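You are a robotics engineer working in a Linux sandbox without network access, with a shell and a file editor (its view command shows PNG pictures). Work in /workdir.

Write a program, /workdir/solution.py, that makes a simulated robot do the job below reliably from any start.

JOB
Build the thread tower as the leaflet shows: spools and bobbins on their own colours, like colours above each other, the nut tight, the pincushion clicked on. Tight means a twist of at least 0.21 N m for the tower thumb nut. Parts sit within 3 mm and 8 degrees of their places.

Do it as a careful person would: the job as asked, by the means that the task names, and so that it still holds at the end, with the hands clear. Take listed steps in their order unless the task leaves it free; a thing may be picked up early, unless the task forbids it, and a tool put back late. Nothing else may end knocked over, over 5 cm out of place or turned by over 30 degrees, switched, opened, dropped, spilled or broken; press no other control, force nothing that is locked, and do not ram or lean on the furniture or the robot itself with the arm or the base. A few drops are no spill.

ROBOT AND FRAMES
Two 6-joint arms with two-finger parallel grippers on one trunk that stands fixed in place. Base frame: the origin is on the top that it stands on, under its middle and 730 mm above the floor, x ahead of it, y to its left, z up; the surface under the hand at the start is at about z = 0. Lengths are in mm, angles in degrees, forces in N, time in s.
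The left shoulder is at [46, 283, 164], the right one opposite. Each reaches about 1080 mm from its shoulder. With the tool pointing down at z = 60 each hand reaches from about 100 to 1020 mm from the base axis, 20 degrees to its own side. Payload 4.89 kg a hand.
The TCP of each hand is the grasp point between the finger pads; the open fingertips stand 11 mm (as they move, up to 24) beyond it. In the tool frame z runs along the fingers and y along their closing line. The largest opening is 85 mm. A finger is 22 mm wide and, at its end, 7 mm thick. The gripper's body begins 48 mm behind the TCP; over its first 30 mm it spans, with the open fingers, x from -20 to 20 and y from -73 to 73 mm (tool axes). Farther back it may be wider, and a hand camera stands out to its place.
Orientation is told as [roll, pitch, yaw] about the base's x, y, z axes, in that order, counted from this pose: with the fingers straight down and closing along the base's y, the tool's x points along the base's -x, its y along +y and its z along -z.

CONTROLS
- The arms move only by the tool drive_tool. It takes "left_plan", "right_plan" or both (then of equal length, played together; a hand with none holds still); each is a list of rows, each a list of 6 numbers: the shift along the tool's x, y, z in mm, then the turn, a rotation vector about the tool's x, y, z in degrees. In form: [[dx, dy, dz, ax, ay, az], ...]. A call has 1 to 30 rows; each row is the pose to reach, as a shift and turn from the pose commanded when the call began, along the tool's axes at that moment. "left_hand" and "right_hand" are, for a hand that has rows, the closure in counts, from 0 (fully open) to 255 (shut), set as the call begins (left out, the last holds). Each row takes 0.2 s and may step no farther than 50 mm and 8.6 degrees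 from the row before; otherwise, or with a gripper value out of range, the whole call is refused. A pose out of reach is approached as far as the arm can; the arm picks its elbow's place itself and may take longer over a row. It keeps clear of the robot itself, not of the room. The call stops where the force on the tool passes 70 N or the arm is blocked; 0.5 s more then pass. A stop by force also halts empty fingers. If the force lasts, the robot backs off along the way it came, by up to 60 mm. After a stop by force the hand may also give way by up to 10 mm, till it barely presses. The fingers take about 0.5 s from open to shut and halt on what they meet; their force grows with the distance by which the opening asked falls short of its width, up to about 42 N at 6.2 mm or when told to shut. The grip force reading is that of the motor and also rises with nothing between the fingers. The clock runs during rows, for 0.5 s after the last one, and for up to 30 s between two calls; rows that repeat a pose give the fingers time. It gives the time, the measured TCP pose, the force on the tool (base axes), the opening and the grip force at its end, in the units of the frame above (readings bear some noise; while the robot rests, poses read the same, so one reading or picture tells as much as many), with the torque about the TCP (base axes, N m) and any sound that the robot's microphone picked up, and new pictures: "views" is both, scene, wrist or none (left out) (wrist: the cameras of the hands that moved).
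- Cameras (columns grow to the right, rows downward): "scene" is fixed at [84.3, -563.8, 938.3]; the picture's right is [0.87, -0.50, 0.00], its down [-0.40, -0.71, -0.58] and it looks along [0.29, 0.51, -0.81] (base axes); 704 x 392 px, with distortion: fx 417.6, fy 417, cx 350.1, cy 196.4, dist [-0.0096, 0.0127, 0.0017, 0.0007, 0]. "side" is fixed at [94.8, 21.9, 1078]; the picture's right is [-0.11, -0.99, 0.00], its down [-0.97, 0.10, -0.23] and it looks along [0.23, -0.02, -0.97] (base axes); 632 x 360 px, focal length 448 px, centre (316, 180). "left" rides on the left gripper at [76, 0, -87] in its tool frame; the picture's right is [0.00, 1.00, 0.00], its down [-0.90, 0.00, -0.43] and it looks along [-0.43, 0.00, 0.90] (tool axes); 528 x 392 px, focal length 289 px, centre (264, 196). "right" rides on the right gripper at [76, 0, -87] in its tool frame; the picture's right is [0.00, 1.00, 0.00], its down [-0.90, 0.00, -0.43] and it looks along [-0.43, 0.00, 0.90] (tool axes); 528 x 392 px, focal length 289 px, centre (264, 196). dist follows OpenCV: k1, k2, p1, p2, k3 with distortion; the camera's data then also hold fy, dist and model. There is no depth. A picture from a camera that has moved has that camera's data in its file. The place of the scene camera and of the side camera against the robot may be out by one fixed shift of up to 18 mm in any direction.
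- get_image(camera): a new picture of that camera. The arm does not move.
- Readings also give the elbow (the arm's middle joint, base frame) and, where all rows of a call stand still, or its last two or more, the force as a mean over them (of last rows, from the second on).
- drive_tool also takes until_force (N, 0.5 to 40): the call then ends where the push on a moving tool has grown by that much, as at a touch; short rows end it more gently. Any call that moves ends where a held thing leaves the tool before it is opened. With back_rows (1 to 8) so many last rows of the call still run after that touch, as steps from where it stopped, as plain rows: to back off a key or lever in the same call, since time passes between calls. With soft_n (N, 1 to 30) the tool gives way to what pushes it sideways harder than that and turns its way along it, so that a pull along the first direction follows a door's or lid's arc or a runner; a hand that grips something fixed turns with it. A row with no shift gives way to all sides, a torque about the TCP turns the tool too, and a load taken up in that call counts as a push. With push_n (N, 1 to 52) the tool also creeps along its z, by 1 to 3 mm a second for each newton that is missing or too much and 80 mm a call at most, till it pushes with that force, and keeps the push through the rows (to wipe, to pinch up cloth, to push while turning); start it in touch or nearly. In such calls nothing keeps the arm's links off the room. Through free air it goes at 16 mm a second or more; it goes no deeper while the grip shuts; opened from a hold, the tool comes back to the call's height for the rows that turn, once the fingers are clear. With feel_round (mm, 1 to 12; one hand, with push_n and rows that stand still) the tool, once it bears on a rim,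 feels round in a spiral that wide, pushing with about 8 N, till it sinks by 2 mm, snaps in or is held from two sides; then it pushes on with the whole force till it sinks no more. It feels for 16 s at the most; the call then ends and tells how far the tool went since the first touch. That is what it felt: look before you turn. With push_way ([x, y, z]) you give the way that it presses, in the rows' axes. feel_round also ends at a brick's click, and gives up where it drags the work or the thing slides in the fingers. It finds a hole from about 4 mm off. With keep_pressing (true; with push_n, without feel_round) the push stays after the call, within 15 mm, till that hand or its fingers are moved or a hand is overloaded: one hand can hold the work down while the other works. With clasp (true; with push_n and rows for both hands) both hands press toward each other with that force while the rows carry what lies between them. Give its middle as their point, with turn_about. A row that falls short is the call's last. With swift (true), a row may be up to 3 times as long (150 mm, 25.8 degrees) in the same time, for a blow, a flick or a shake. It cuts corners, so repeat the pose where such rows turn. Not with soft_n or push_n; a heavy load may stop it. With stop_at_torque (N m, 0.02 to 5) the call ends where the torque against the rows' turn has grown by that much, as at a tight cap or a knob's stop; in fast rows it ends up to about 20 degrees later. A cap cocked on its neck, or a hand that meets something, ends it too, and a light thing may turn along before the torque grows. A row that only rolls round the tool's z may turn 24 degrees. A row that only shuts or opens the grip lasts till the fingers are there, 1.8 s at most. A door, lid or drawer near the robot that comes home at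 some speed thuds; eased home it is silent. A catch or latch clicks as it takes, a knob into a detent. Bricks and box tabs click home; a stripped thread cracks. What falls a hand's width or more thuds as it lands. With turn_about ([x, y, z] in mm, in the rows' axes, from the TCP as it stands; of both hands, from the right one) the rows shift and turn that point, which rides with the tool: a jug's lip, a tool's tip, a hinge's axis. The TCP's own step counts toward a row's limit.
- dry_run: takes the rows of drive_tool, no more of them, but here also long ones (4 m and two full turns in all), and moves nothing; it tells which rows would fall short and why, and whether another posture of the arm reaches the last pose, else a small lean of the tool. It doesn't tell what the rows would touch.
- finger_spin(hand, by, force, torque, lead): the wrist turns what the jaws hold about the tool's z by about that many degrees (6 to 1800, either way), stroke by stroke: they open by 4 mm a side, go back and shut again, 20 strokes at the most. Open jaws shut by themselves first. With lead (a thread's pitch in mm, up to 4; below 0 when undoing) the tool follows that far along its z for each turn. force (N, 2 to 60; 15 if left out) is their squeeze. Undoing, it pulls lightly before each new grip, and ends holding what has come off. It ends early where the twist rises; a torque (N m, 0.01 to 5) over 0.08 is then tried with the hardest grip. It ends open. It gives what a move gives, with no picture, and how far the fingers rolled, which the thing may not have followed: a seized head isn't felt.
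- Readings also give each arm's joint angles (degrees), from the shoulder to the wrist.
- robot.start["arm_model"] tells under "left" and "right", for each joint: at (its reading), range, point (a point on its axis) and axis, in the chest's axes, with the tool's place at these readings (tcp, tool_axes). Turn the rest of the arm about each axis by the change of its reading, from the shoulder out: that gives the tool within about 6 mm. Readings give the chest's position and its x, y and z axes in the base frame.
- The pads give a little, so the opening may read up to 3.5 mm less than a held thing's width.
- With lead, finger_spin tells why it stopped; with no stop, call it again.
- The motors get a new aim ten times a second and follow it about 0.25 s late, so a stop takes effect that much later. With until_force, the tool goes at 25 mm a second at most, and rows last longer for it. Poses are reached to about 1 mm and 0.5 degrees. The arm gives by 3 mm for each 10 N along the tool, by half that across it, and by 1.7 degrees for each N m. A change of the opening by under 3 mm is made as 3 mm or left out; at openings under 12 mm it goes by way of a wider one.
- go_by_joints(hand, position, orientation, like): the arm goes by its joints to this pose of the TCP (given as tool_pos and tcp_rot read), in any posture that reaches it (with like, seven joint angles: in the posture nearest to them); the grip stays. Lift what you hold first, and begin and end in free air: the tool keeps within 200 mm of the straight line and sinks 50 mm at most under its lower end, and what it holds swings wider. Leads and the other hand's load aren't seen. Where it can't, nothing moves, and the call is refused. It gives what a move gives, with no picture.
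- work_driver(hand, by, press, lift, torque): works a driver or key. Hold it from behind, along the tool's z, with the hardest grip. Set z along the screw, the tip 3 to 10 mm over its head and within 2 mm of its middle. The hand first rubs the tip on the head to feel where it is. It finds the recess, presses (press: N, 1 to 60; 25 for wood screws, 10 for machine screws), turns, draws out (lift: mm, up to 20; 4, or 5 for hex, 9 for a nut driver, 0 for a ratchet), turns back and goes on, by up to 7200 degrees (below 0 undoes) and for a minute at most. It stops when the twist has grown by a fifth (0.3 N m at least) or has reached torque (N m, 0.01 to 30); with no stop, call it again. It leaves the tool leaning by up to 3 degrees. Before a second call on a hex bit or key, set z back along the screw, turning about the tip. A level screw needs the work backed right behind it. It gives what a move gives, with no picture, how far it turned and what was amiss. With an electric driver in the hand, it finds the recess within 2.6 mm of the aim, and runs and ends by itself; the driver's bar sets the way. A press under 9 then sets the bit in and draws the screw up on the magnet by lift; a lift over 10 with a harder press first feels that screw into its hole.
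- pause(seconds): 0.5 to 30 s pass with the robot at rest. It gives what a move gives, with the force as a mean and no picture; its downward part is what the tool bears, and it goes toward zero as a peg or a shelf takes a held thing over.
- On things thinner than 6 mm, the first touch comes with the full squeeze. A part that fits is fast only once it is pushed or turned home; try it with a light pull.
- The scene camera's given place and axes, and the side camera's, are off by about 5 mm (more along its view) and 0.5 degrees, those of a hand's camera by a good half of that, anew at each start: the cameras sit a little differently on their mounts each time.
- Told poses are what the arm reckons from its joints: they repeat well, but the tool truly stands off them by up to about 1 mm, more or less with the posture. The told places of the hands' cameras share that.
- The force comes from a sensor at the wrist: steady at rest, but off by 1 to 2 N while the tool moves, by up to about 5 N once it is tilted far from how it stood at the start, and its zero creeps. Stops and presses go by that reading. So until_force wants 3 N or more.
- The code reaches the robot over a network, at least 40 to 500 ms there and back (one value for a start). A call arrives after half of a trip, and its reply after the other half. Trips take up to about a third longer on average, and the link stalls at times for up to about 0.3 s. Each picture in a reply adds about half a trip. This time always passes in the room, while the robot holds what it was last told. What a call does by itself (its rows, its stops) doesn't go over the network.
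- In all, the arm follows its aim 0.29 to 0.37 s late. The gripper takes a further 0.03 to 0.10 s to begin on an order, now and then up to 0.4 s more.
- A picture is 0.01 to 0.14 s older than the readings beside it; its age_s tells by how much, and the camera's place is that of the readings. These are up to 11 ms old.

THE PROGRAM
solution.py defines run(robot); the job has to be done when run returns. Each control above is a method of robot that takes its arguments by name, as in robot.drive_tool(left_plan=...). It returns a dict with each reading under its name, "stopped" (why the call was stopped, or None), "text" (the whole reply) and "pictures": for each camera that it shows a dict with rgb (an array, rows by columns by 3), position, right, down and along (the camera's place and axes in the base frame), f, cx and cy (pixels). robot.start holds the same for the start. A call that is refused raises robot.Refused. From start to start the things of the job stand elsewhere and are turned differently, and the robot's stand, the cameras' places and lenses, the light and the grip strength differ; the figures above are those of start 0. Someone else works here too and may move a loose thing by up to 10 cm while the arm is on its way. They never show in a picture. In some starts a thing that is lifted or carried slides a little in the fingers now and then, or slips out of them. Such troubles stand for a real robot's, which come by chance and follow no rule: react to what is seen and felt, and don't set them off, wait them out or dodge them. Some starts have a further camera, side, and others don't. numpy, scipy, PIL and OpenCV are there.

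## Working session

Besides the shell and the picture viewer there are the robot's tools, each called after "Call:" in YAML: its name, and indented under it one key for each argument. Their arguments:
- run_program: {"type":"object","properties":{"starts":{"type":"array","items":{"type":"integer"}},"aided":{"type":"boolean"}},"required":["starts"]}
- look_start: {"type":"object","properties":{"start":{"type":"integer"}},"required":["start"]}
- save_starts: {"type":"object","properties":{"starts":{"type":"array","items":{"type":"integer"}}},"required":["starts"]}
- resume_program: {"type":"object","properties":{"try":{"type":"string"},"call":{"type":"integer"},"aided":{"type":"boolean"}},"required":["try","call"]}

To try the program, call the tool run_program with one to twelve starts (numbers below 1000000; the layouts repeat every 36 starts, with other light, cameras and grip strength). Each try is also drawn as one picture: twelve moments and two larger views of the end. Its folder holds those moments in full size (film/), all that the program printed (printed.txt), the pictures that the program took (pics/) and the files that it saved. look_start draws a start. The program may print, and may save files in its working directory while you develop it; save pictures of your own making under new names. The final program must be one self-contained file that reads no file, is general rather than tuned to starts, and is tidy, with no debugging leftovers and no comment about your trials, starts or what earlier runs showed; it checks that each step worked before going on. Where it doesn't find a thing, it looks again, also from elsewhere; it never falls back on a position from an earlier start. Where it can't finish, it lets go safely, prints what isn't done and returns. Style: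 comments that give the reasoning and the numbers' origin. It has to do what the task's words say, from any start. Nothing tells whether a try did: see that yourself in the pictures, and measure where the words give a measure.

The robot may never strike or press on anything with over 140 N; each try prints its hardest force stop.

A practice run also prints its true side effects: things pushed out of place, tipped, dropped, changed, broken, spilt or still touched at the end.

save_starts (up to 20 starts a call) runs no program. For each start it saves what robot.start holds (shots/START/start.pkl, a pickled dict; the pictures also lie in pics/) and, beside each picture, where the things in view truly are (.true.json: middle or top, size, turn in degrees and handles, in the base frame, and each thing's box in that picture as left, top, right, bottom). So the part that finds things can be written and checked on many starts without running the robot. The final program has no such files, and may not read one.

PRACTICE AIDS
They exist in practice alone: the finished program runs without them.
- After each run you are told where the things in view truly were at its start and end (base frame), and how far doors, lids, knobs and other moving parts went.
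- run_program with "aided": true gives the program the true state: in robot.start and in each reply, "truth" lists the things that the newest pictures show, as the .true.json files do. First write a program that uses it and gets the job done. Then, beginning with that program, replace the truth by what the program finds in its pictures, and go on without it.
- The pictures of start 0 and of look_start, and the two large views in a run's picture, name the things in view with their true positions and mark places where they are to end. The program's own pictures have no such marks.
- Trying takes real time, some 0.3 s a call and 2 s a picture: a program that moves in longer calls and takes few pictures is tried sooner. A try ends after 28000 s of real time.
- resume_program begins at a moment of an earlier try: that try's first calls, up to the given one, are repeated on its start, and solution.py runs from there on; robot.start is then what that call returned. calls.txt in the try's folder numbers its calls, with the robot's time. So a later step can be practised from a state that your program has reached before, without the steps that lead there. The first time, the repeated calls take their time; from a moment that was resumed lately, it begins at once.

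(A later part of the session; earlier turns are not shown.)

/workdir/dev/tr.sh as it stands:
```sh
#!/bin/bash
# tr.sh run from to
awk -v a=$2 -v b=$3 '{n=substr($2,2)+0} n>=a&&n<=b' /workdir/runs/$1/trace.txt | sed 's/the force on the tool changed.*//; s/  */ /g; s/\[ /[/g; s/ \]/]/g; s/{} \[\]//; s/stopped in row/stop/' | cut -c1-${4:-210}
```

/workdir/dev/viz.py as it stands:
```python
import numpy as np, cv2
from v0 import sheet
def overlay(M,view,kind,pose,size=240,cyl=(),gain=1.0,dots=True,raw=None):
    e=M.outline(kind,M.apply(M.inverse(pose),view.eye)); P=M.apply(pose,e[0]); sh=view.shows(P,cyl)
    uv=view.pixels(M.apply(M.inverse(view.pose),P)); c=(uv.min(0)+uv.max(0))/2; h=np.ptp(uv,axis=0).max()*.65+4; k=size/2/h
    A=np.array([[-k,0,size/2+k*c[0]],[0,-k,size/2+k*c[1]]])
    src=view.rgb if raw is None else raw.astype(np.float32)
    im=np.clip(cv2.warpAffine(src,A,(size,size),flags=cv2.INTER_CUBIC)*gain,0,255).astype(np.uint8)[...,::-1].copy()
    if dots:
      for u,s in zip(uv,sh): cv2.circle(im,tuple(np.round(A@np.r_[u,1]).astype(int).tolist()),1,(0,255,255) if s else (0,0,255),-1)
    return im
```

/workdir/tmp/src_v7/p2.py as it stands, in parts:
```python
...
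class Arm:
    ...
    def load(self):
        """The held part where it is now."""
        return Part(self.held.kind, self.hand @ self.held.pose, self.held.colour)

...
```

```bash
cd /workdir && cat dev/ld.py | head -60; cat dev/tail.py; cat dev/pics.py
```

```text
import sys,pickle,types,numpy as np,cv2
sys.path.insert(0,'/workdir/dev')
np.set_printoptions(precision=2,suppress=True,linewidth=200)
M=types.ModuleType('M'); sys.modules['M']=M
exec(compile(''.join(open(f'/workdir/src/p{i}.py').read() for i in (1,2,3)),'sol','exec'),M.__dict__)
M.trace=lambda *a:None; M.truth=lambda *a:''; M.extras=lambda r:''
def log(run): return pickle.load(open(f'/workdir/runs/{run}/log.pkl','rb'))
def view(L,i,cal):
    o=L[i][2]; side=list(o['pictures'])[0]
    a=M.Arm.__new__(M.Arm); a.side=side; a.balance=np.ones(3); a.heard=''; a.mount,a.offset=cal[side]; a.read(o)
    v=M.View(o['pictures'][side],a); v.raw=np.array(o['pictures'][side]['rgb']); v.truth=o.get('truth'); return v
def crop(v,p,half,size=260,gain=1.3):
    c=v.pixels(M.apply(M.inverse(v.pose),p)); h=half*v.focus/M.norm(v.eye-p); k=size/2/h
    A=np.array([[k,0,size/2-k*c[0]],[0,k,size/2-k*c[1]]])
    return np.clip(cv2.warpAffine(v.raw.astype(np.float32),A,(size,size),flags=cv2.INTER_CUBIC)*gain,0,255).astype(np.uint8)[...,::-1].copy()
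def sheet(ims,n,out='/workdir/tmp/a.png'):
    ims=list(ims)+[np.zeros_like(ims[0])]*(-len(ims)%n)
    cv2.imwrite(out,np.vstack([np.hstack(ims[i:i+n]) for i in range(0,len(ims),n)]))
from viz import overlay
class FA(M.Arm):
    def __init__(s,side,start):
        s.side=side; s.sign=1 if side=='left' else -1; s.mount=np.eye(4); s.offset=np.zeros(3); s.heard=''; s.held=None; s.balance=np.ones(3); s.walls=M.WALLS
        s.shoulder=np.add(start["arm_model"][side]["point"][0], start["chest position"])
def bearings(L,hook=None):
    """Replay the first look round; returns the Job and a function giving the view of call i."""
    P=[x[2] for x in L if isinstance(x[2],dict) and x[2].get('pictures')][:16]
    J=M.Job.__new__(M.Job); J.arms=[FA(s,L[0][2]) for s in ('left','right')]; J.active=None; J.tower=[]; J.loose=[]; J.trays={}; J.furniture=[]; J.felt=[]; J.searches=0; J.park=lambda a:None
    def mk(o):
        a=J.arms['right' in o['pictures']]; a.read(o); v=M.View(o['pictures'][a.side],a); v.raw=np.array(o['pictures'][a.side]['rgb']); v.truth=o.get('truth'); return v
    J.look_at=lambda *a: mk(P.pop(0))
    if hook: hook(J)
    try: J.get_bearings()
    except IndexError: print('MORE',[k.name for k in M.LOOSE_KINDS if J.lacking(k)])
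    return J,lambda i: mk(L[i][2])


# ---- dev harness
import pickle as _pk, traceback as _tb, time as _tm
np.set_printoptions(precision=2, suppress=True, linewidth=250)
_T=[0.0]; _LOG=[]; _OUT=[]
def trace(*a):
    _OUT.append('%6.1f #%d '%(_T[0],len(_LOG)-1)+' '.join(str(round(float(x),2)) if isinstance(x,float) else str(x) for x in a))
def truth(part,yaw=0.0):
    for n,k,o in _LOG[::-1]:
        if isinstance(o,dict) and o.get('pictures'):
            c=apply(part.pose,part.kind.height/2*UP)
            t=[x for x in o.get('truth') or [] if part.kind.name.split()[-1] == x['name'].split()[-1] and (part.kind.name in x['name'])]
            if not t: return ''
            x=min(t,key=lambda x:norm(x['centre']-c))
            return 'TRUE %s tilt %s'%((frame(yaw=yaw)[:3,:3].T@(x['centre']-c)).round(1),x['tilt'])+(' dyaw %.1f'%wrapped(x['yaw']-part.yaw) if part.kind.spots else '')
    return ''
def extras(r): return [l[:95] for l in r['text'].split('\n') if not l.startswith(('left','right','chest','time','head'))]
class _Rec:
    def __init__(s,r): s.r=r; s.start=r.start; s.Refused=r.Refused; _LOG.append(('start',{},{k:v for k,v in r.start.items() if k!='pictures'}))
    def __getattr__(s,n):
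        def f(**k):
            try: o=getattr(s.r,n)(**k)
            except s.r.Refused as e: _LOG.append((n,k,str(e))); raise
            _LOG.append((n,k,{a:b for a,b in o.items() if a!='truth' or o.get('pictures')})); _T[0]=o.get('time',_T[0]); return o
        return f
_run=run
def run(robot):
    t=_tm.process_time()
    try: _run(_Rec(robot))
    except Exception: trace('CRASH',_tb.format_exc()); print(_tb.format_exc())
    trace('cpu',_tm.process_time()-t)
    open('trace.txt','w').write('\n'.join(_OUT)+'\n'); _pk.dump(_LOG,open('log.pkl','wb'))
# usage: pics.py out.png scale run:idx[:x0,y0,x1,y1] ...
import pickle,sys,numpy as np,cv2
out=sys.argv[1]; sc=float(sys.argv[2]); ims=[]; C={}
for a in sys.argv[3:]:
    p=a.split(':'); d=p[0]
    if d not in C: C={d:pickle.load(open(f'/workdir/runs/{d}/log.pkl','rb'))}
    for i in p[1].split('+'):
        i=int(i)
        while not (isinstance(C[d][i][2],dict) and C[d][i][2].get('pictures')): i-=1
        for cam,pic in C[d][i][2]['pictures'].items():
            im=np.array(pic['rgb'])[:,:,::-1]
            if len(p)>2:
                x0,y0,x1,y1=map(int,p[2].split(',')); im=im[y0:y1,x0:x1]
            im=cv2.resize(im,None,fx=sc,fy=sc,interpolation=cv2.INTER_CUBIC)
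            cv2.putText(im,f'{d} #{i}',(4,14),0,0.45,(0,255,255),1); ims.append(im)
h=max(i.shape[0] for i in ims); w=max(i.shape[1] for i in ims); n=max(1,1600//w); n=min(n,len(ims))
S=np.zeros((h*-(-len(ims)//n),w*n,3),np.uint8)
for k,i in enumerate(ims): S[k//n*h:k//n*h+i.shape[0],k%n*w:k%n*w+i.shape[1]]=i
cv2.imwrite(out,S)
```

```bash
cd /workdir; dev/tr.sh 041_start82 0 330 170 | grep -E "admit|inspect|gone|bad|TROUBLE|seat long|grasp bobbin tier" | cut -c1-170; dev/tr.sh 041_start82 294 312 170 | grep drive | cut -c1-150
```

```text
 78.3 #52 admit orange spool [286.44 287.23 30.] q 0.90 shown 3.48 tilt 0
 78.3 #52 admit red spool [281.24 207.11 30.] q 0.87 shown 3.39 tilt 0
 78.3 #52 admit green spool [342.21 277.01 30.] q 0.87 shown 4.00 tilt 0
 78.3 #52 admit purple spool [404.2 199.91 30.] q 0.83 shown 4.00 tilt 0
 78.3 #52 admit yellow spool [491.02 286.21 23.] q 0.82 shown 4.00 tilt 0
 78.3 #52 admit blue spool [421.11 260.89 30.] q 0.81 shown 4.00 tilt 0
 78.3 #52 admit long column [387.92 142.07 39.] q 0.89 shown 3.89 tilt 0
 78.3 #52 admit short column [340.91 133.11 21.] q 0.91 shown 4.00 tilt 0
 78.3 #52 admit green bobbin [491.79 156.46 5.85] q 0.94 shown 4.00 tilt 0
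 78.3 #52 admit blue bobbin [392.38 321.08 12.85] q 0.93 shown 4.00 tilt 0
 78.3 #52 admit purple bobbin [555.07 102.64 5.85] q 0.92 shown 3.24 tilt 0
 78.3 #52 admit red bobbin [276.17 153.18 12.85] q 0.90 shown 3.00 tilt 0
 78.3 #52 admit orange bobbin [295.23 247.21 12.85] q 0.90 shown 3.86 tilt 0
 78.3 #52 admit yellow bobbin [224.25 255.26 12.85] q 0.88 shown 3.00 tilt 0
 78.3 #52 admit thimble [299.98 115.19 18.] q 0.64 shown 4.00 tilt 0
 139.3 #83 inspect thumb nut [207.98 195.66 14.8] guess 0.32/90 ['0.44/90', '0.33/90'] ['0.47/86', '0.35/90', '0.36/108', '0.35/108', '0.32/68'] [-0.22 -11.05 0.] conv 0.
 139.3 #83 admit thumb nut [207.76 184.61 14.8] q 0.44 shown 3.00 tilt 90
 168.5 #92 inspect thimble [129.8 200.93 7.99] guess 0.58/97 ['0.32/97', '0.27/97', '0.22/0'] ['0.23/4', '0.43/70'] [-7.68 0.02 0.] conv -0.35 
 186.6 #102 inspect thimble [130.46 156.93 7.99] guess 0.59/97 ['0.33/97', '0.30/97', '0.22/0'] ['0.29/95', '0.23/5', '0.41/69', '0.39/54', '0.39/62'] [12.64 -2.43 0.] co
 204.8 #112 inspect thimble [130.34 132.98 7.99] guess 0.59/97 ['0.36/97', '0.35/97', '0.23/0'] ['0.22/6', '0.41/77', '0.32/68', '0.34/152'] [16. 13.43 0.] conv -0.34 
 433.9 #256 seat long column [-0.37 0.05 0.] q 0.82 shown 0.68 turn 0.0 
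 517.7 #298 TROUBLE the right arm was held up: it met something
 552.5 #310 TROUBLE the right arm was held up: stop 13 (right hand): the force on the tool passed its limit at 73 N (the readings are from after the stop); the commanded 
 594.7 #329 TROUBLE the right arm was held up: it met something
 494.9 #294 drive r [364.89 -320.95 220.5 150. 0.] 12 miss [0.01 -0.41 0.1] F [-0.7, 0.0, -0.3] w 85.3 
 495.8 #295 drive r [364.95 -320.86 220.47 150.09 0.] 1 miss [-0.08 -0.25 -0.03] F [-0.8, 0.1, -0.4] w 85.3 {'views': 'wrist'} []
 514.3 #297 drive r [450.32 -294.25 172.44 41.17 0.] 14 miss [-0.32 -0.21 -0.46] F [-0.3, -0.2, -0.3] w 85.3 
 517.7 #298 drive r [529.59 -269.6 127.83 -60. 0.] 13 miss [1.15 2.41 -9.67] F [-5.6, 5.1, 20.0] w 85.5 
 522.4 #300 drive r [531.7 -227.02 220.5 -90. 0.] 19 miss [-2.38 3.8 9.5] F [-0.3, -0.1, -0.7] w 85.3 {'until_force': 12} []
 523.8 #301 drive r [531.7 -227.02 220.5 -90. 0.] 3 miss [0.52 -0.6 0.6] F [0.0, -0.2, -0.5] w 85.3 {'until_force': 12} []
 524.7 #302 drive r [531.4 -226.77 220.2 -90.1 -0.05] 1 miss [0.16 -0.3 0.4] F [0.1, 0.0, -0.6] w 85.3 {'views': 'wrist'} []
 528.1 #304 drive r [491.42 -267.31 220.5 -0. 0.] 12 miss [-0.48 0.31 -0.1] F [0.1, 0.5, 0.2] w 85.3 
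 529.1 #305 drive r [491.56 -267.23 220.53 0.03 0.03] 1 miss [-0.44 0.43 0.03] F [0.2, 0.5, 0.1] w 85.3 {'views': 'wrist'} []
 532.5 #307 drive r [531.7 -307.59 220.5 90. 0.] 12 miss [-0.29 0. -0.4] F [0.0, 0.3, -0.3] w 85.3 
 533.5 #308 drive r [531.71 -307.5 220.62 89.97 -0.03] 1 miss [-0.31 0.21 -0.28] F [0.2, 0.2, -0.1] w 85.3 {'views': 'wrist'} []
 552.5 #310 drive r [627.32 -61.06 117.14 -30. -20.] 16 miss [-37.12 -89.17 -53.62] F [0.2, -0.5, -0.3] w 86.0 {} ['stops so far: 1, the hardest at 73
 555.9 #312 drive r [576.64 -110.26 220.5 -60. 0.] 12 miss [-1.4 -0.86 -2.7] F [0.2, -0.3, -0.6] w 85.3 {'until_force': 12} ['stops so far: 1, the har
```

```bash
cd /workdir && ls runs/041_start82/film | head -20; python3 dev/pics.py tmp/a.png 0.75 041_start82:17+20+23+26+299+312
```

```text
00_0s.png
01_59s.png
02_155s.png
03_245s.png
04_470s.png
05_741s.png
06_1011s.png
07_1300s.png
08_1784s.png
09_2199s.png
10_2852s.png
11_3064s.png
```

View /workdir/tmp/a.png

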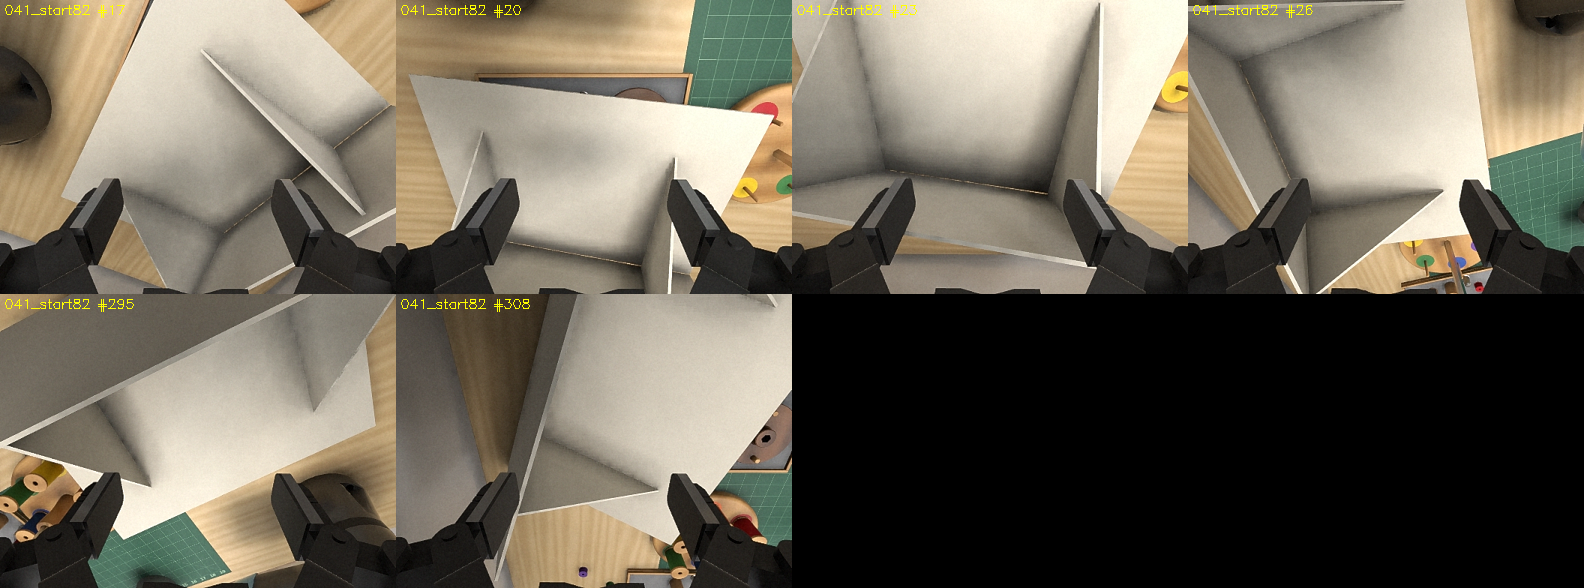

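```bash
cd /workdir && dev/tr.sh 041_start82 0 18 170 | cut -c1-150; python3 - <<'E'
import cv2,numpy as np,pickle
ims=[cv2.imread(f'/workdir/runs/041_start82/film/{n}.png') for n in ('00_0s','01_59s','05_741s','11_3064s')]
print(ims[0].shape)
ims=[cv2.resize(i,(640,int(640*i.shape[0]/i.shape[1]))) for i in ims]
cv2.imwrite('/workdir/tmp/a.png',np.vstack([np.hstack(ims[:2]),np.hstack(ims[2:])]))
L=pickle.load(open('/workdir/runs/041_start82/log.pkl','rb'))
print({k:v for k,v in L[0][2].items() if 'tool_pos' in k or 'tcp_rot' in k})
E
```

```text
 3.6 #2 drive l [400. 400. 268. -100. -15.] 13 miss [-0.05 0.25 -0.51] F [0.2, -0.2, -0.6] w 85.3 
 8.2 #4 drive r [257. -43. 276.88 45. 0.] 18 miss [0.43 -0.14 0.08] F [0.3, 0.0, -0.3] w 85.3 
 9.2 #5 drive r [256.91 -43.19 276.84 44.95 -0.05] 1 miss [0.07 -0.35 0.14] F [0.3, -0.2, -0.3] w 85.3 {'views': 'wrist'} []
 12.0 #7 drive r [328.45 -65.79 251.1 115. 0.] 9 miss [-0.16 -0.58 0.3] F [-0.5, 0.2, -0.5] w 85.3 
 13.0 #8 drive r [328.59 -65.67 251.01 115.03 -0.] 1 miss [-0.33 -0.17 0.21] F [-0.9, 0.1, -0.6] w 85.3 {'views': 'wrist'} []
 16.2 #10 drive r [225.34 -93.66 225.76 35. -20.] 11 miss [-0.14 -0.36 -0.34] F [0.4, 0.6, -0.5] w 85.3 
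 17.2 #11 drive r [225.41 -93.73 225.87 35.02 -20.03] 1 miss [-0.09 -0.2 -0.45] F [0.1, 0.5, -0.4] w 85.3 {'views': 'wrist'} []
 20.6 #13 drive r [339.42 -58.93 250.98 -45. 20.] 12 miss [0.69 -0.34 0.09] F [0.1, -0.2, -0.8] w 85.3 
 21.6 #14 drive r [339.21 -58.86 251.02 -45.06 19.97] 1 miss [-0.21 0.32 -0.51] F [-0.4, -0.1, -0.5] w 85.3 {'views': 'wrist'} []
 21.6 #14 base right [315.51 -30.81 0.] -84.84 0.88 [-0.22 0.78 -1.3]
 24.0 #16 drive r [326.44 -265. 239.29 -60. 0.] 7 miss [-0.11 -0.22 0.59] F [-0.1, 0.3, -0.6] w 85.3 
 25.0 #17 drive r [326.39 -265.05 239.11 -59.97 0.06] 1 miss [-0.09 0.07 0.31] F [0.0, 0.6, -0.6] w 85.3 {'views': 'wrist'} []
(400, 640, 3)
{'left_tool_pos': [533.7, 173.6, 303.9], 'left_tcp_rot': [0.0, 0.0, 0.1], 'right_tool_pos': [692.0, -352.9, 267.7], 'right_tcp_rot': [-0.2, 0.0, 0.0]}
```

View /workdir/tmp/a.png

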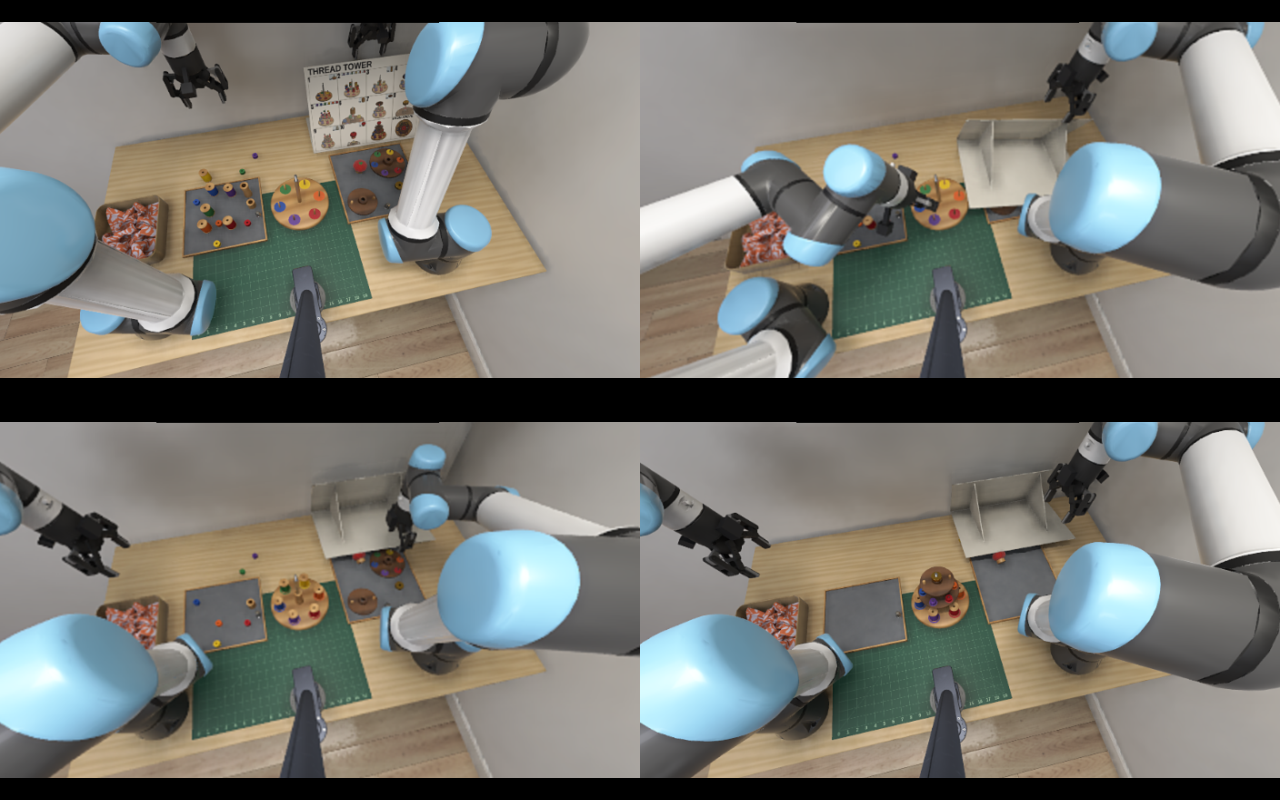

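```bash
cd /workdir; ls shots | tr '\n' ' '; python3 - <<'E'
import pickle,glob,re,numpy as np
R={}
for f in glob.glob('shots/*/start.pkl'):
    s=pickle.load(open(f,'rb')); R[int(f.split('/')[1])]=[s[k] for k in('left_tool_pos','left_tcp_rot','right_tool_pos','right_tcp_rot')]
for d in sorted(glob.glob('runs/0[34]*')):
    n=int(re.search(r'start(\d+)',d).group(1))
    if n in R or not re.search(r'/0(31|38|40|41)_',d): continue
    try: s=pickle.load(open(d+'/log.pkl','rb'))[0][2]
    except Exception as e: continue
    R[n]=[s[k] for k in('left_tool_pos','left_tcp_rot','right_tool_pos','right_tcp_rot')]
A=np.array([np.ravel(R[n]) for n in sorted(R)])
np.set_printoptions(suppress=True,precision=0,linewidth=200)
print(len(A)); print(A.min(0)); print(A.max(0))
for n in sorted(R):
    r=R[n]
    if r[2][0]>620 or r[2][2]<270 or r[0][2]<270 or r[0][1]<120 or r[2][1]>-120: print(n,np.array(r[0]),np.array(r[2]))
E
```

```text
0 1 10 11 12 13 14 15 16 17 18 19 2 3 4 5 6 7 8 9 64
[ 439.  139.  245.   -0.   -0.   -0.  497. -353.  244.   -0.   -0.   -0.]
[695. 546. 354.   0.   0.   0. 692. -42. 354.   0.   0.   0.]
1 [499. 256. 273.] [ 508. -238.  260.]
3 [620. 435. 287.] [555. -80. 247.]
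5 [517. 389. 323.] [555. -85. 351.]
6 [552. 546. 257.] [601. -68. 245.]
8 [567. 428. 269.] [ 544. -135.  333.]
9 [601. 339. 260.] [ 635. -219.  248.]
10 [538. 158. 346.] [ 527. -193.  248.]
11 [631. 422. 278.] [557. -67. 345.]
13 [499. 257. 331.] [ 659. -237.  278.]
14 [673. 257. 272.] [ 510. -232.  255.]
15 [544. 139. 270.] [ 517. -218.  335.]
16 [509. 236. 284.] [ 630. -265.  277.]
17 [556. 425. 334.] [559. -50. 296.]
19 [695. 378. 261.] [ 533. -175.  330.]
36 [617. 373. 270.] [ 614. -235.  298.]
37 [540. 278. 248.] [ 544. -138.  344.]
39 [556. 458. 278.] [554. -93. 329.]
41 [474. 382. 326.] [ 548. -118.  353.]
42 [545. 488. 320.] [556. -67. 310.]
43 [572. 293. 286.] [ 600. -248.  258.]
44 [646. 481. 288.] [554. -88. 293.]
45 [543. 326. 301.] [ 514. -223.  266.]
46 [536. 166. 262.] [ 606. -271.  244.]
47 [558. 329. 321.] [ 542. -147.  251.]
48 [588. 194. 313.] [ 646. -258.  300.]
49 [569. 249. 298.] [ 637. -246.  288.]
50 [550. 287. 276.] [ 642. -201.  283.]
51 [533. 177. 337.] [ 629. -270.  276.]
52 [660. 271. 268.] [ 607. -270.  272.]
54 [625. 253. 290.] [ 627. -302.  346.]
55 [523. 203. 313.] [ 564. -224.  263.]
75 [585. 384. 245.] [ 552. -105.  324.]
77 [551. 352. 281.] [553. -91. 290.]
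78 [439. 476. 291.] [560. -42. 306.]
80 [567. 297. 285.] [554. -83. 288.]
82 [534. 174. 304.] [ 692. -353.  268.]
83 [618. 401. 312.] [555. -81. 346.]
85 [531. 182. 333.] [ 526. -193.  264.]
86 [597. 335. 249.] [ 609. -249.  273.]
87 [624. 242. 259.] [ 555. -340.  351.]
88 [514. 224. 249.] [ 545. -136.  347.]
89 [479. 380. 338.] [ 551. -104.  246.]
91 [565. 257. 354.] [ 609. -225.  260.]
116 [491. 272. 316.] [ 548. -119.  247.]
```

Call:
save_starts:
  starts: [82,118,119,120,121,122,123,124,125,126,127,144,145,146,147,148,149,150,151,154]

```text
shots/82: start.pkl, pics/000_scene.true.json, pics/000_right.true.json, pics/000_left.true.json, pics/000_side.true.json
shots/118: start.pkl, pics/000_scene.true.json, pics/000_right.true.json, pics/000_left.true.json, pics/000_side.true.json
shots/119: start.pkl, pics/000_scene.true.json, pics/000_right.true.json, pics/000_left.true.json, pics/000_side.true.json
shots/120: start.pkl, pics/000_scene.true.json, pics/000_right.true.json, pics/000_left.true.json, pics/000_side.true.json
shots/121: start.pkl, pics/000_scene.true.json, pics/000_right.true.json, pics/000_left.true.json, pics/000_side.true.json
shots/122: start.pkl, pics/000_scene.true.json, pics/000_right.true.json, pics/000_left.true.json, pics/000_side.true.json
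shots/123: start.pkl, pics/000_scene.true.json, pics/000_right.true.json, pics/000_left.true.json, pics/000_side.true.json
shots/124: start.pkl, pics/000_scene.true.json, pics/000_right.true.json, pics/000_left.true.json, pics/000_side.true.json
shots/125: start.pkl, pics/000_scene.true.json, pics/000_right.true.json, pics/000_left.true.json, pics/000_side.true.json
shots/126: start.pkl, pics/000_scene.true.json, pics/000_right.true.json, pics/000_left.true.json, pics/000_side.true.json
shots/127: start.pkl, pics/000_scene.true.json, pics/000_right.true.json, pics/000_left.true.json, pics/000_side.true.json
shots/144: start.pkl, pics/000_scene.true.json, pics/000_right.true.json, pics/000_left.true.json, pics/000_side.true.json
shots/145: start.pkl, pics/000_scene.true.json, pics/000_right.true.json, pics/000_left.true.json, pics/000_side.true.json
shots/146: start.pkl, pics/000_scene.true.json, pics/000_right.true.json, pics/000_left.true.json, pics/000_side.true.json
shots/147: start.pkl, pics/000_scene.true.json, pics/000_right.true.json, pics/000_left.true.json, pics/000_side.true.json
shots/148: start.pkl, pics/000_scene.true.json, pics/000_right.true.json, pics/000_left.true.json, pics/000_side.true.json
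shots/149: start.pkl, pics/000_scene.true.json, pics/000_right.true.json, pics/000_left.true.json, pics/000_side.true.json
shots/150: start.pkl, pics/000_scene.true.json, pics/000_right.true.json, pics/000_left.true.json, pics/000_side.true.json
shots/151: start.pkl, pics/000_scene.true.json, pics/000_right.true.json, pics/000_left.true.json, pics/000_side.true.json
shots/154: start.pkl, pics/000_scene.true.json, pics/000_right.true.json, pics/000_left.true.json, pics/000_side.true.json
```

```bash
cd /workdir; cat > dev/t20.py <<'E'
import pickle,glob,numpy as np,cv2
np.set_printoptions(suppress=True,precision=0,linewidth=200)
ims=[]
for n in [82]+list(range(118,128))+list(range(144,152))+[154]:
    s=pickle.load(open(f'shots/{n}/start.pkl','rb')); print(n,np.array(s['left_tool_pos']),np.array(s['right_tool_pos']),end=' | ')
s=pickle.load(open('shots/17/start.pkl','rb'))
for n in (17,3,82):
    s=pickle.load(open(f'shots/{n}/start.pkl','rb'))
    row=[]
    for c in ('scene','side','right'):
        im=np.array(s['pictures'][c]['rgb'])[...,::-1]; im=cv2.copyMakeBorder(im,0,392-im.shape[0],0,0,0); row.append(im)
    ims.append(np.hstack(row))
cv2.imwrite('tmp/a.png',np.vstack(ims))
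E
python3 dev/t20.py
```

```text
82 [534. 174. 304.] [ 692. -353.  268.] | 118 [510. 234. 316.] [ 493. -268.  344.] | 119 [554. 390. 264.] [ 545. -131.  300.] | 120 [567. 245. 264.] [ 650. -344.  314.] | 121 [566. 189. 332.] [ 526. -197.  317.] | 122 [540. 249. 309.] [ 521. -208.  254.] | 123 [624. 183. 283.] [ 521. -314.  269.] | 124 [598. 375. 291.] [ 585. -160.  283.] | 125 [462. 395. 336.] [474. -33. 354.] | 126 [635. 322. 340.] [ 592. -160.  271.] | 127 [524. 201. 271.] [ 568. -200.  282.] | 144 [498. 259. 331.] [ 538. -158.  323.] | 145 [491. 273. 266.] [ 538. -160.  300.] | 146 [545. 339. 344.] [ 511. -231.  306.] | 147 [561. 511. 252.] [ 585. -113.  254.] | 148 [627. 254. 264.] [ 621. -260.  296.] | 149 [579. 490. 326.] [ 548. -118.  268.] | 150 [554. 530. 323.] [559. -43. 289.] | 151 [591. 301. 249.] [ 531. -181.  330.] | 154 [657. 205. 269.] [ 542. -309.  300.] | 
```

View /workdir/tmp/a.png

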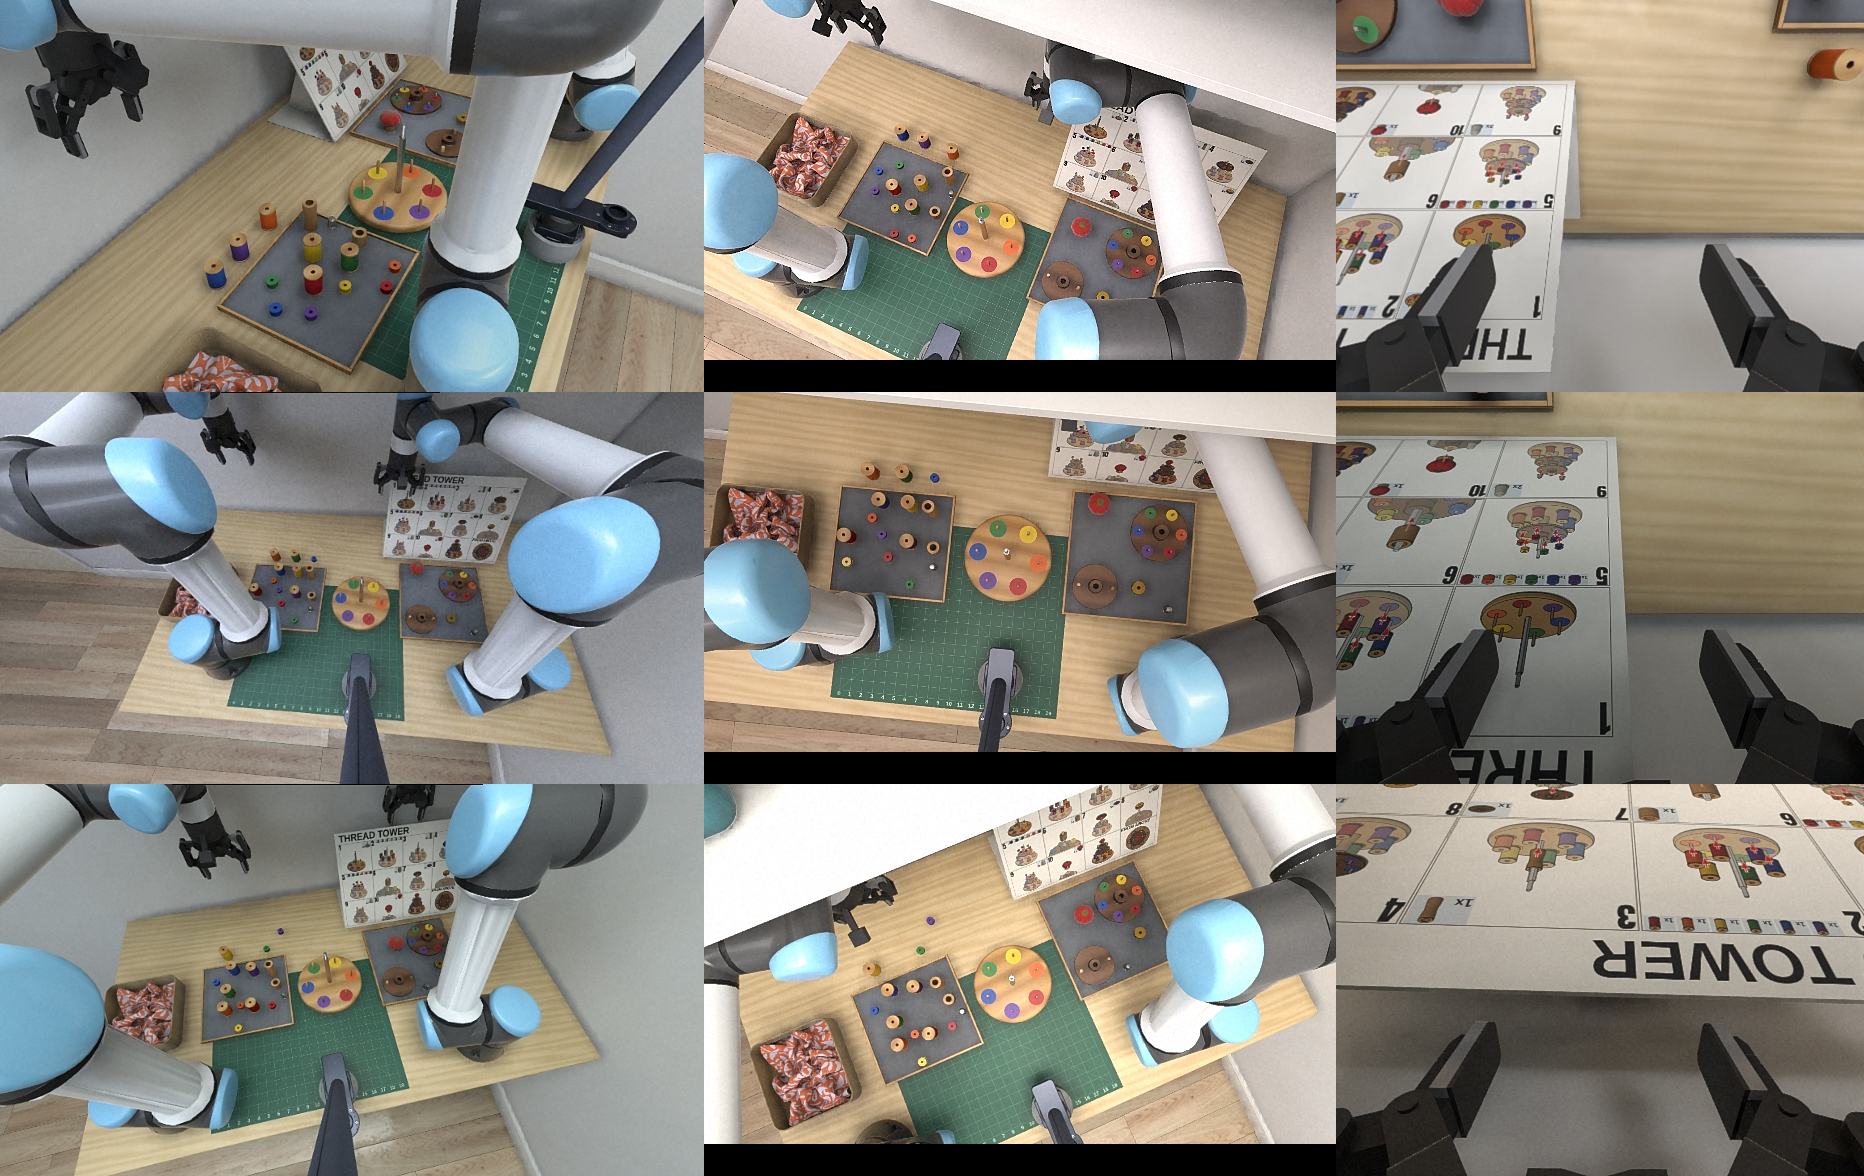

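```bash
cd /workdir; cat > dev/t21.py <<'E'
import pickle,glob,numpy as np,cv2
np.set_printoptions(suppress=True,precision=1,linewidth=200)
def ray(n,c,u,v):
    p=pickle.load(open(f'shots/{n}/start.pkl','rb'))['pictures'][c]
    d=np.array(p['along'])+np.array(p['right'])*(u-p['cx'])/p['f']+np.array(p['down'])*(v-p['cy'])/p['f']
    return np.array(p['position']),d
rs=[ray(82,'right',264,995-784),ray(17,'right',215,372),ray(82,'scene',334,49),ray(17,'side',1267-704,150)]
for o,d in rs: print([ (z,(o+d*(z-o[2])/d[2])[:2]) for z in (250,270,290)])
o,d=ray(17,'right',1575-1336,82); print('foot',o-d*o[2]/d[2])
E
python3 dev/t21.py; grep -n "SHELF" src/*.py; grep -rn -i "shelf" dev/*.py | head
```

```text
[(250, array([ 671.9, -351.5])), (270, array([ 661.1, -351.4])), (290, array([ 650.2, -351.4]))]
[(250, array([685.6, -83.6])), (270, array([654.9, -78.4])), (290, array([624.2, -73.2]))]
[(250, array([ 714.8, -135.3])), (270, array([ 686.9, -131.1])), (290, array([ 658.9, -127. ]))]
[(250, array([ 678.5, -500.7])), (270, array([ 664.4, -492.9])), (290, array([ 650.2, -485.1]))]
foot [508.8 -78.6   0. ]
src/p2.py:14:SHELF = 725          # z of its underside
src/p2.py:149:        margins += [(room - size).min(0) - 25 for room in (self.walls[0] - x, y - self.walls[1], SHELF - z)]
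```

```bash
cd /workdir && dev/tr.sh 041_start82 690 810 170 | grep -E "tower|TROUBLE|seat|twist|spin|felt|review" | cut -c1-150; python3 dev/pics.py tmp/a.png 0.75 041_start82:745+748+751+754+757+760+763
```

```text
1222.6 #711 tower [0.63 0.04 0.03] -0.2 q 0.77 shown 0.17 
1230.2 #716 seat thumb nut [-0.04 -0.31 0.] q 0.86 shown 0.75 turn 0.0 
1299.9 #721 spin [316.56 -31.9 181. -109.69 -0.8] [0.07, 0.03, -0.02] ['stops so far: 1, the hardest at 73 N', 'fingers rolled: 1110.0', 'strokes: 7']
1362.2 #722 spin [316.5 -31.97 177.1 -80.01 -0.7] [0.08, 0.01, -0.02] ['stops so far: 1, the hardest at 73 N', 'fingers rolled: 870.0', 'strokes: 6']
1373.9 #725 twist 0.01
1385.8 #729 twist 0.01
1397.0 #733 twist 0.09
1406.8 #738 twist 0.31
1410.3 #741 seat thumb nut [-0.36 -0.62 0.] q 0.71 shown 0.75
1428.4 #753 tower [1.68 -0.85 0.54] -0.53 q 0.33 shown 1.47 
1446.4 #763 tower [1.21 -0.29 0.08] -1.44 q 0.37 shown 0.97 
1446.4 #763 TROUBLE the tower can't be made out
1508.0 #796 tower [1.7 -0.91 0.64] -0.35 q 0.34 shown 1.46 
1526.0 #806 tower [1.27 0.02 -0.04] -1.39 q 0.36 shown 0.97 
1526.0 #806 TROUBLE the tower can't be made out
```

View /workdir/tmp/a.png

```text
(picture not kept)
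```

```bash
cd /workdir; dev/tr.sh 041_start82 733 757 200 | cut -c1-170; python3 dev/pics.py tmp/a.png 0.75 041_start82:711+716+719+741
```

```text
1397.0 #733 drive r [316.5 -31.97 175.79 -19.76 0.] 30 miss [-0.01 -0.03 -0.51] F [0.7, -0.6, 0.4] w 28.8 {'stop_at_torque': 0.3} ['stops so far: 1, the hardest at 73 N']
1397.0 #733 twist 0.09
1398.2 #734 drive r [316.5 -31.98 175.94 -19.71 -0.] 1 miss [-0.01 -0.02 -0.36] F [0.6, -0.3, 0.1] w 42.4 {'right_hand': 128} ['stops so far: 1, the hardest at 73 N']
1400.6 #735 drive r [316.5 -31.97 176. 40.24 0.] 8 miss [-0.04 0.05 -0.1] F [0.4, -0.4, 0.1] w 42.4 {} ['stops so far: 1, the hardest at 73 N']
1401.7 #736 drive r [316.5 -31.94 176.03 40.29 -0.03] 1 miss [0.05 0.09 -0.17] F [0.5, -0.8, 0.7] w 28.8 {'right_hand': 255} ['stops so far: 1, the hardest at 73 N']
1405.8 #737 drive r [316.5 -31.97 175.79 -19.76 0.] 30 miss [0.06 0.16 -0.41] F [0.0, -0.4, 0.1] w 28.8 {'stop_at_torque': 0.3} ['stops so far: 1, the hardest at 73 N', '
1406.8 #738 drive r [316.46 -31.82 176.19 23. 0.2] 1 miss [0.02 -0.31 0.29] F [0.7, -1.0, -0.1] w 28.8 {} ['stops so far: 1, the hardest at 73 N']
1406.8 #738 twist 0.31
1407.9 #739 drive r [316.51 -31.97 176.04 23.45 0.2] 1 miss [0.25 0.05 0.65] F [0.2, -0.2, -0.2] w 42.4 {'right_hand': 128} ['stops so far: 1, the hardest at 73 N']
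1409.3 #740 drive r [316.43 -31.98 217.04 23.37 0.2] 3 miss [0.43 -0.07 0.34] F [0.6, -0.7, -0.2] w 42.4 {} ['stops so far: 1, the hardest at 73 N']
1410.3 #741 drive r [316.32 -32.05 216.94 23.32 0.17] 1 miss [0.3 -0.05 0.24] F [0.5, -0.6, -0.3] w 42.4 {'views': 'wrist'} ['stops so far: 1, the hardest at 73 N']
1410.3 #741 seat thumb nut [-0.36 -0.62 0.] q 0.71 shown 0.75
1414.3 #743 drive r [316.58 27.4 265.51 -90. -10.] 15 miss [0.48 0.32 0.35] F [0.8, -0.9, -0.5] w 85.3 {'right_hand': 0} ['stops so far: 1, the hardest at 73 N']
1415.3 #744 drive r [316.67 27.53 265.38 -89.97 -10.] 1 miss [0.2 0.33 0.06] F [0.7, -0.9, -0.3] w 85.3 {'views': 'wrist'} ['stops so far: 1, the hardest at 73 N']
1418.7 #746 drive r [258.61 -30.56 265.51 -0. -10.] 12 miss [-0.18 -0.14 -0.04] F [0.6, 0.4, 0.0] w 85.3 {} ['stops so far: 1, the hardest at 73 N']
1419.7 #747 drive r [258.66 -30.6 265.53 0.03 -10.] 1 miss [-0.13 0.1 -0.03] F [0.6, 0.5, -0.2] w 85.3 {'views': 'wrist'} ['stops so far: 1, the hardest at 73 N']
1423.1 #749 drive r [316.58 -88.53 265.51 90. -10.] 12 miss [-0.25 0.18 -0.23] F [0.1, 0.1, 0.0] w 85.3 {} ['stops so far: 1, the hardest at 73 N']
1424.0 #750 drive r [316.52 -88.45 265.59 89.97 -10.06] 1 miss [-0.28 0.12 -0.15] F [0.4, 0.0, 0.0] w 85.3 {'views': 'wrist'} ['stops so far: 1, the hardest at 73 N']
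1427.5 #752 drive r [374.54 -30.56 265.51 180. -10.] 12 miss [-0.11 -0.16 -0.46] F [0.3, -0.3, -0.2] w 85.3 {} ['stops so far: 1, the hardest at 73 N']
1428.4 #753 drive r [374.54 -30.51 265.65 180.03 -9.97] 1 miss [-0.25 -0.01 -0.19] F [0.3, -0.4, -0.2] w 85.3 {'views': 'wrist'} ['stops so far: 1, the hardest at 73 N']
1428.4 #753 tower [1.68 -0.85 0.54] -0.53 q 0.33 shown 1.47 
1432.9 #755 drive r [334.2 -12.53 278.51 56.14 -4.81] 16 miss [0.1 -0.13 0.26] F [0.7, -0.1, -0.6] w 85.3 {} ['stops so far: 1, the hardest at 73 N']
1436.6 #756 drive r [296.43 4.33 290.5 -60. 0.] 15 miss [-0.09 -0.09 0.3] F [1.0, -0.7, -0.2] w 85.3 {} ['stops so far: 1, the hardest at 73 N']
1437.6 #757 drive r [296.43 4.28 290.41 -60.06 -0.06] 1 miss [-0.15 -0.11 0.11] F [1.2, -0.7, -0.3] w 85.3 {'views': 'wrist'} ['stops so far: 1, the hardest at 73 N']
```

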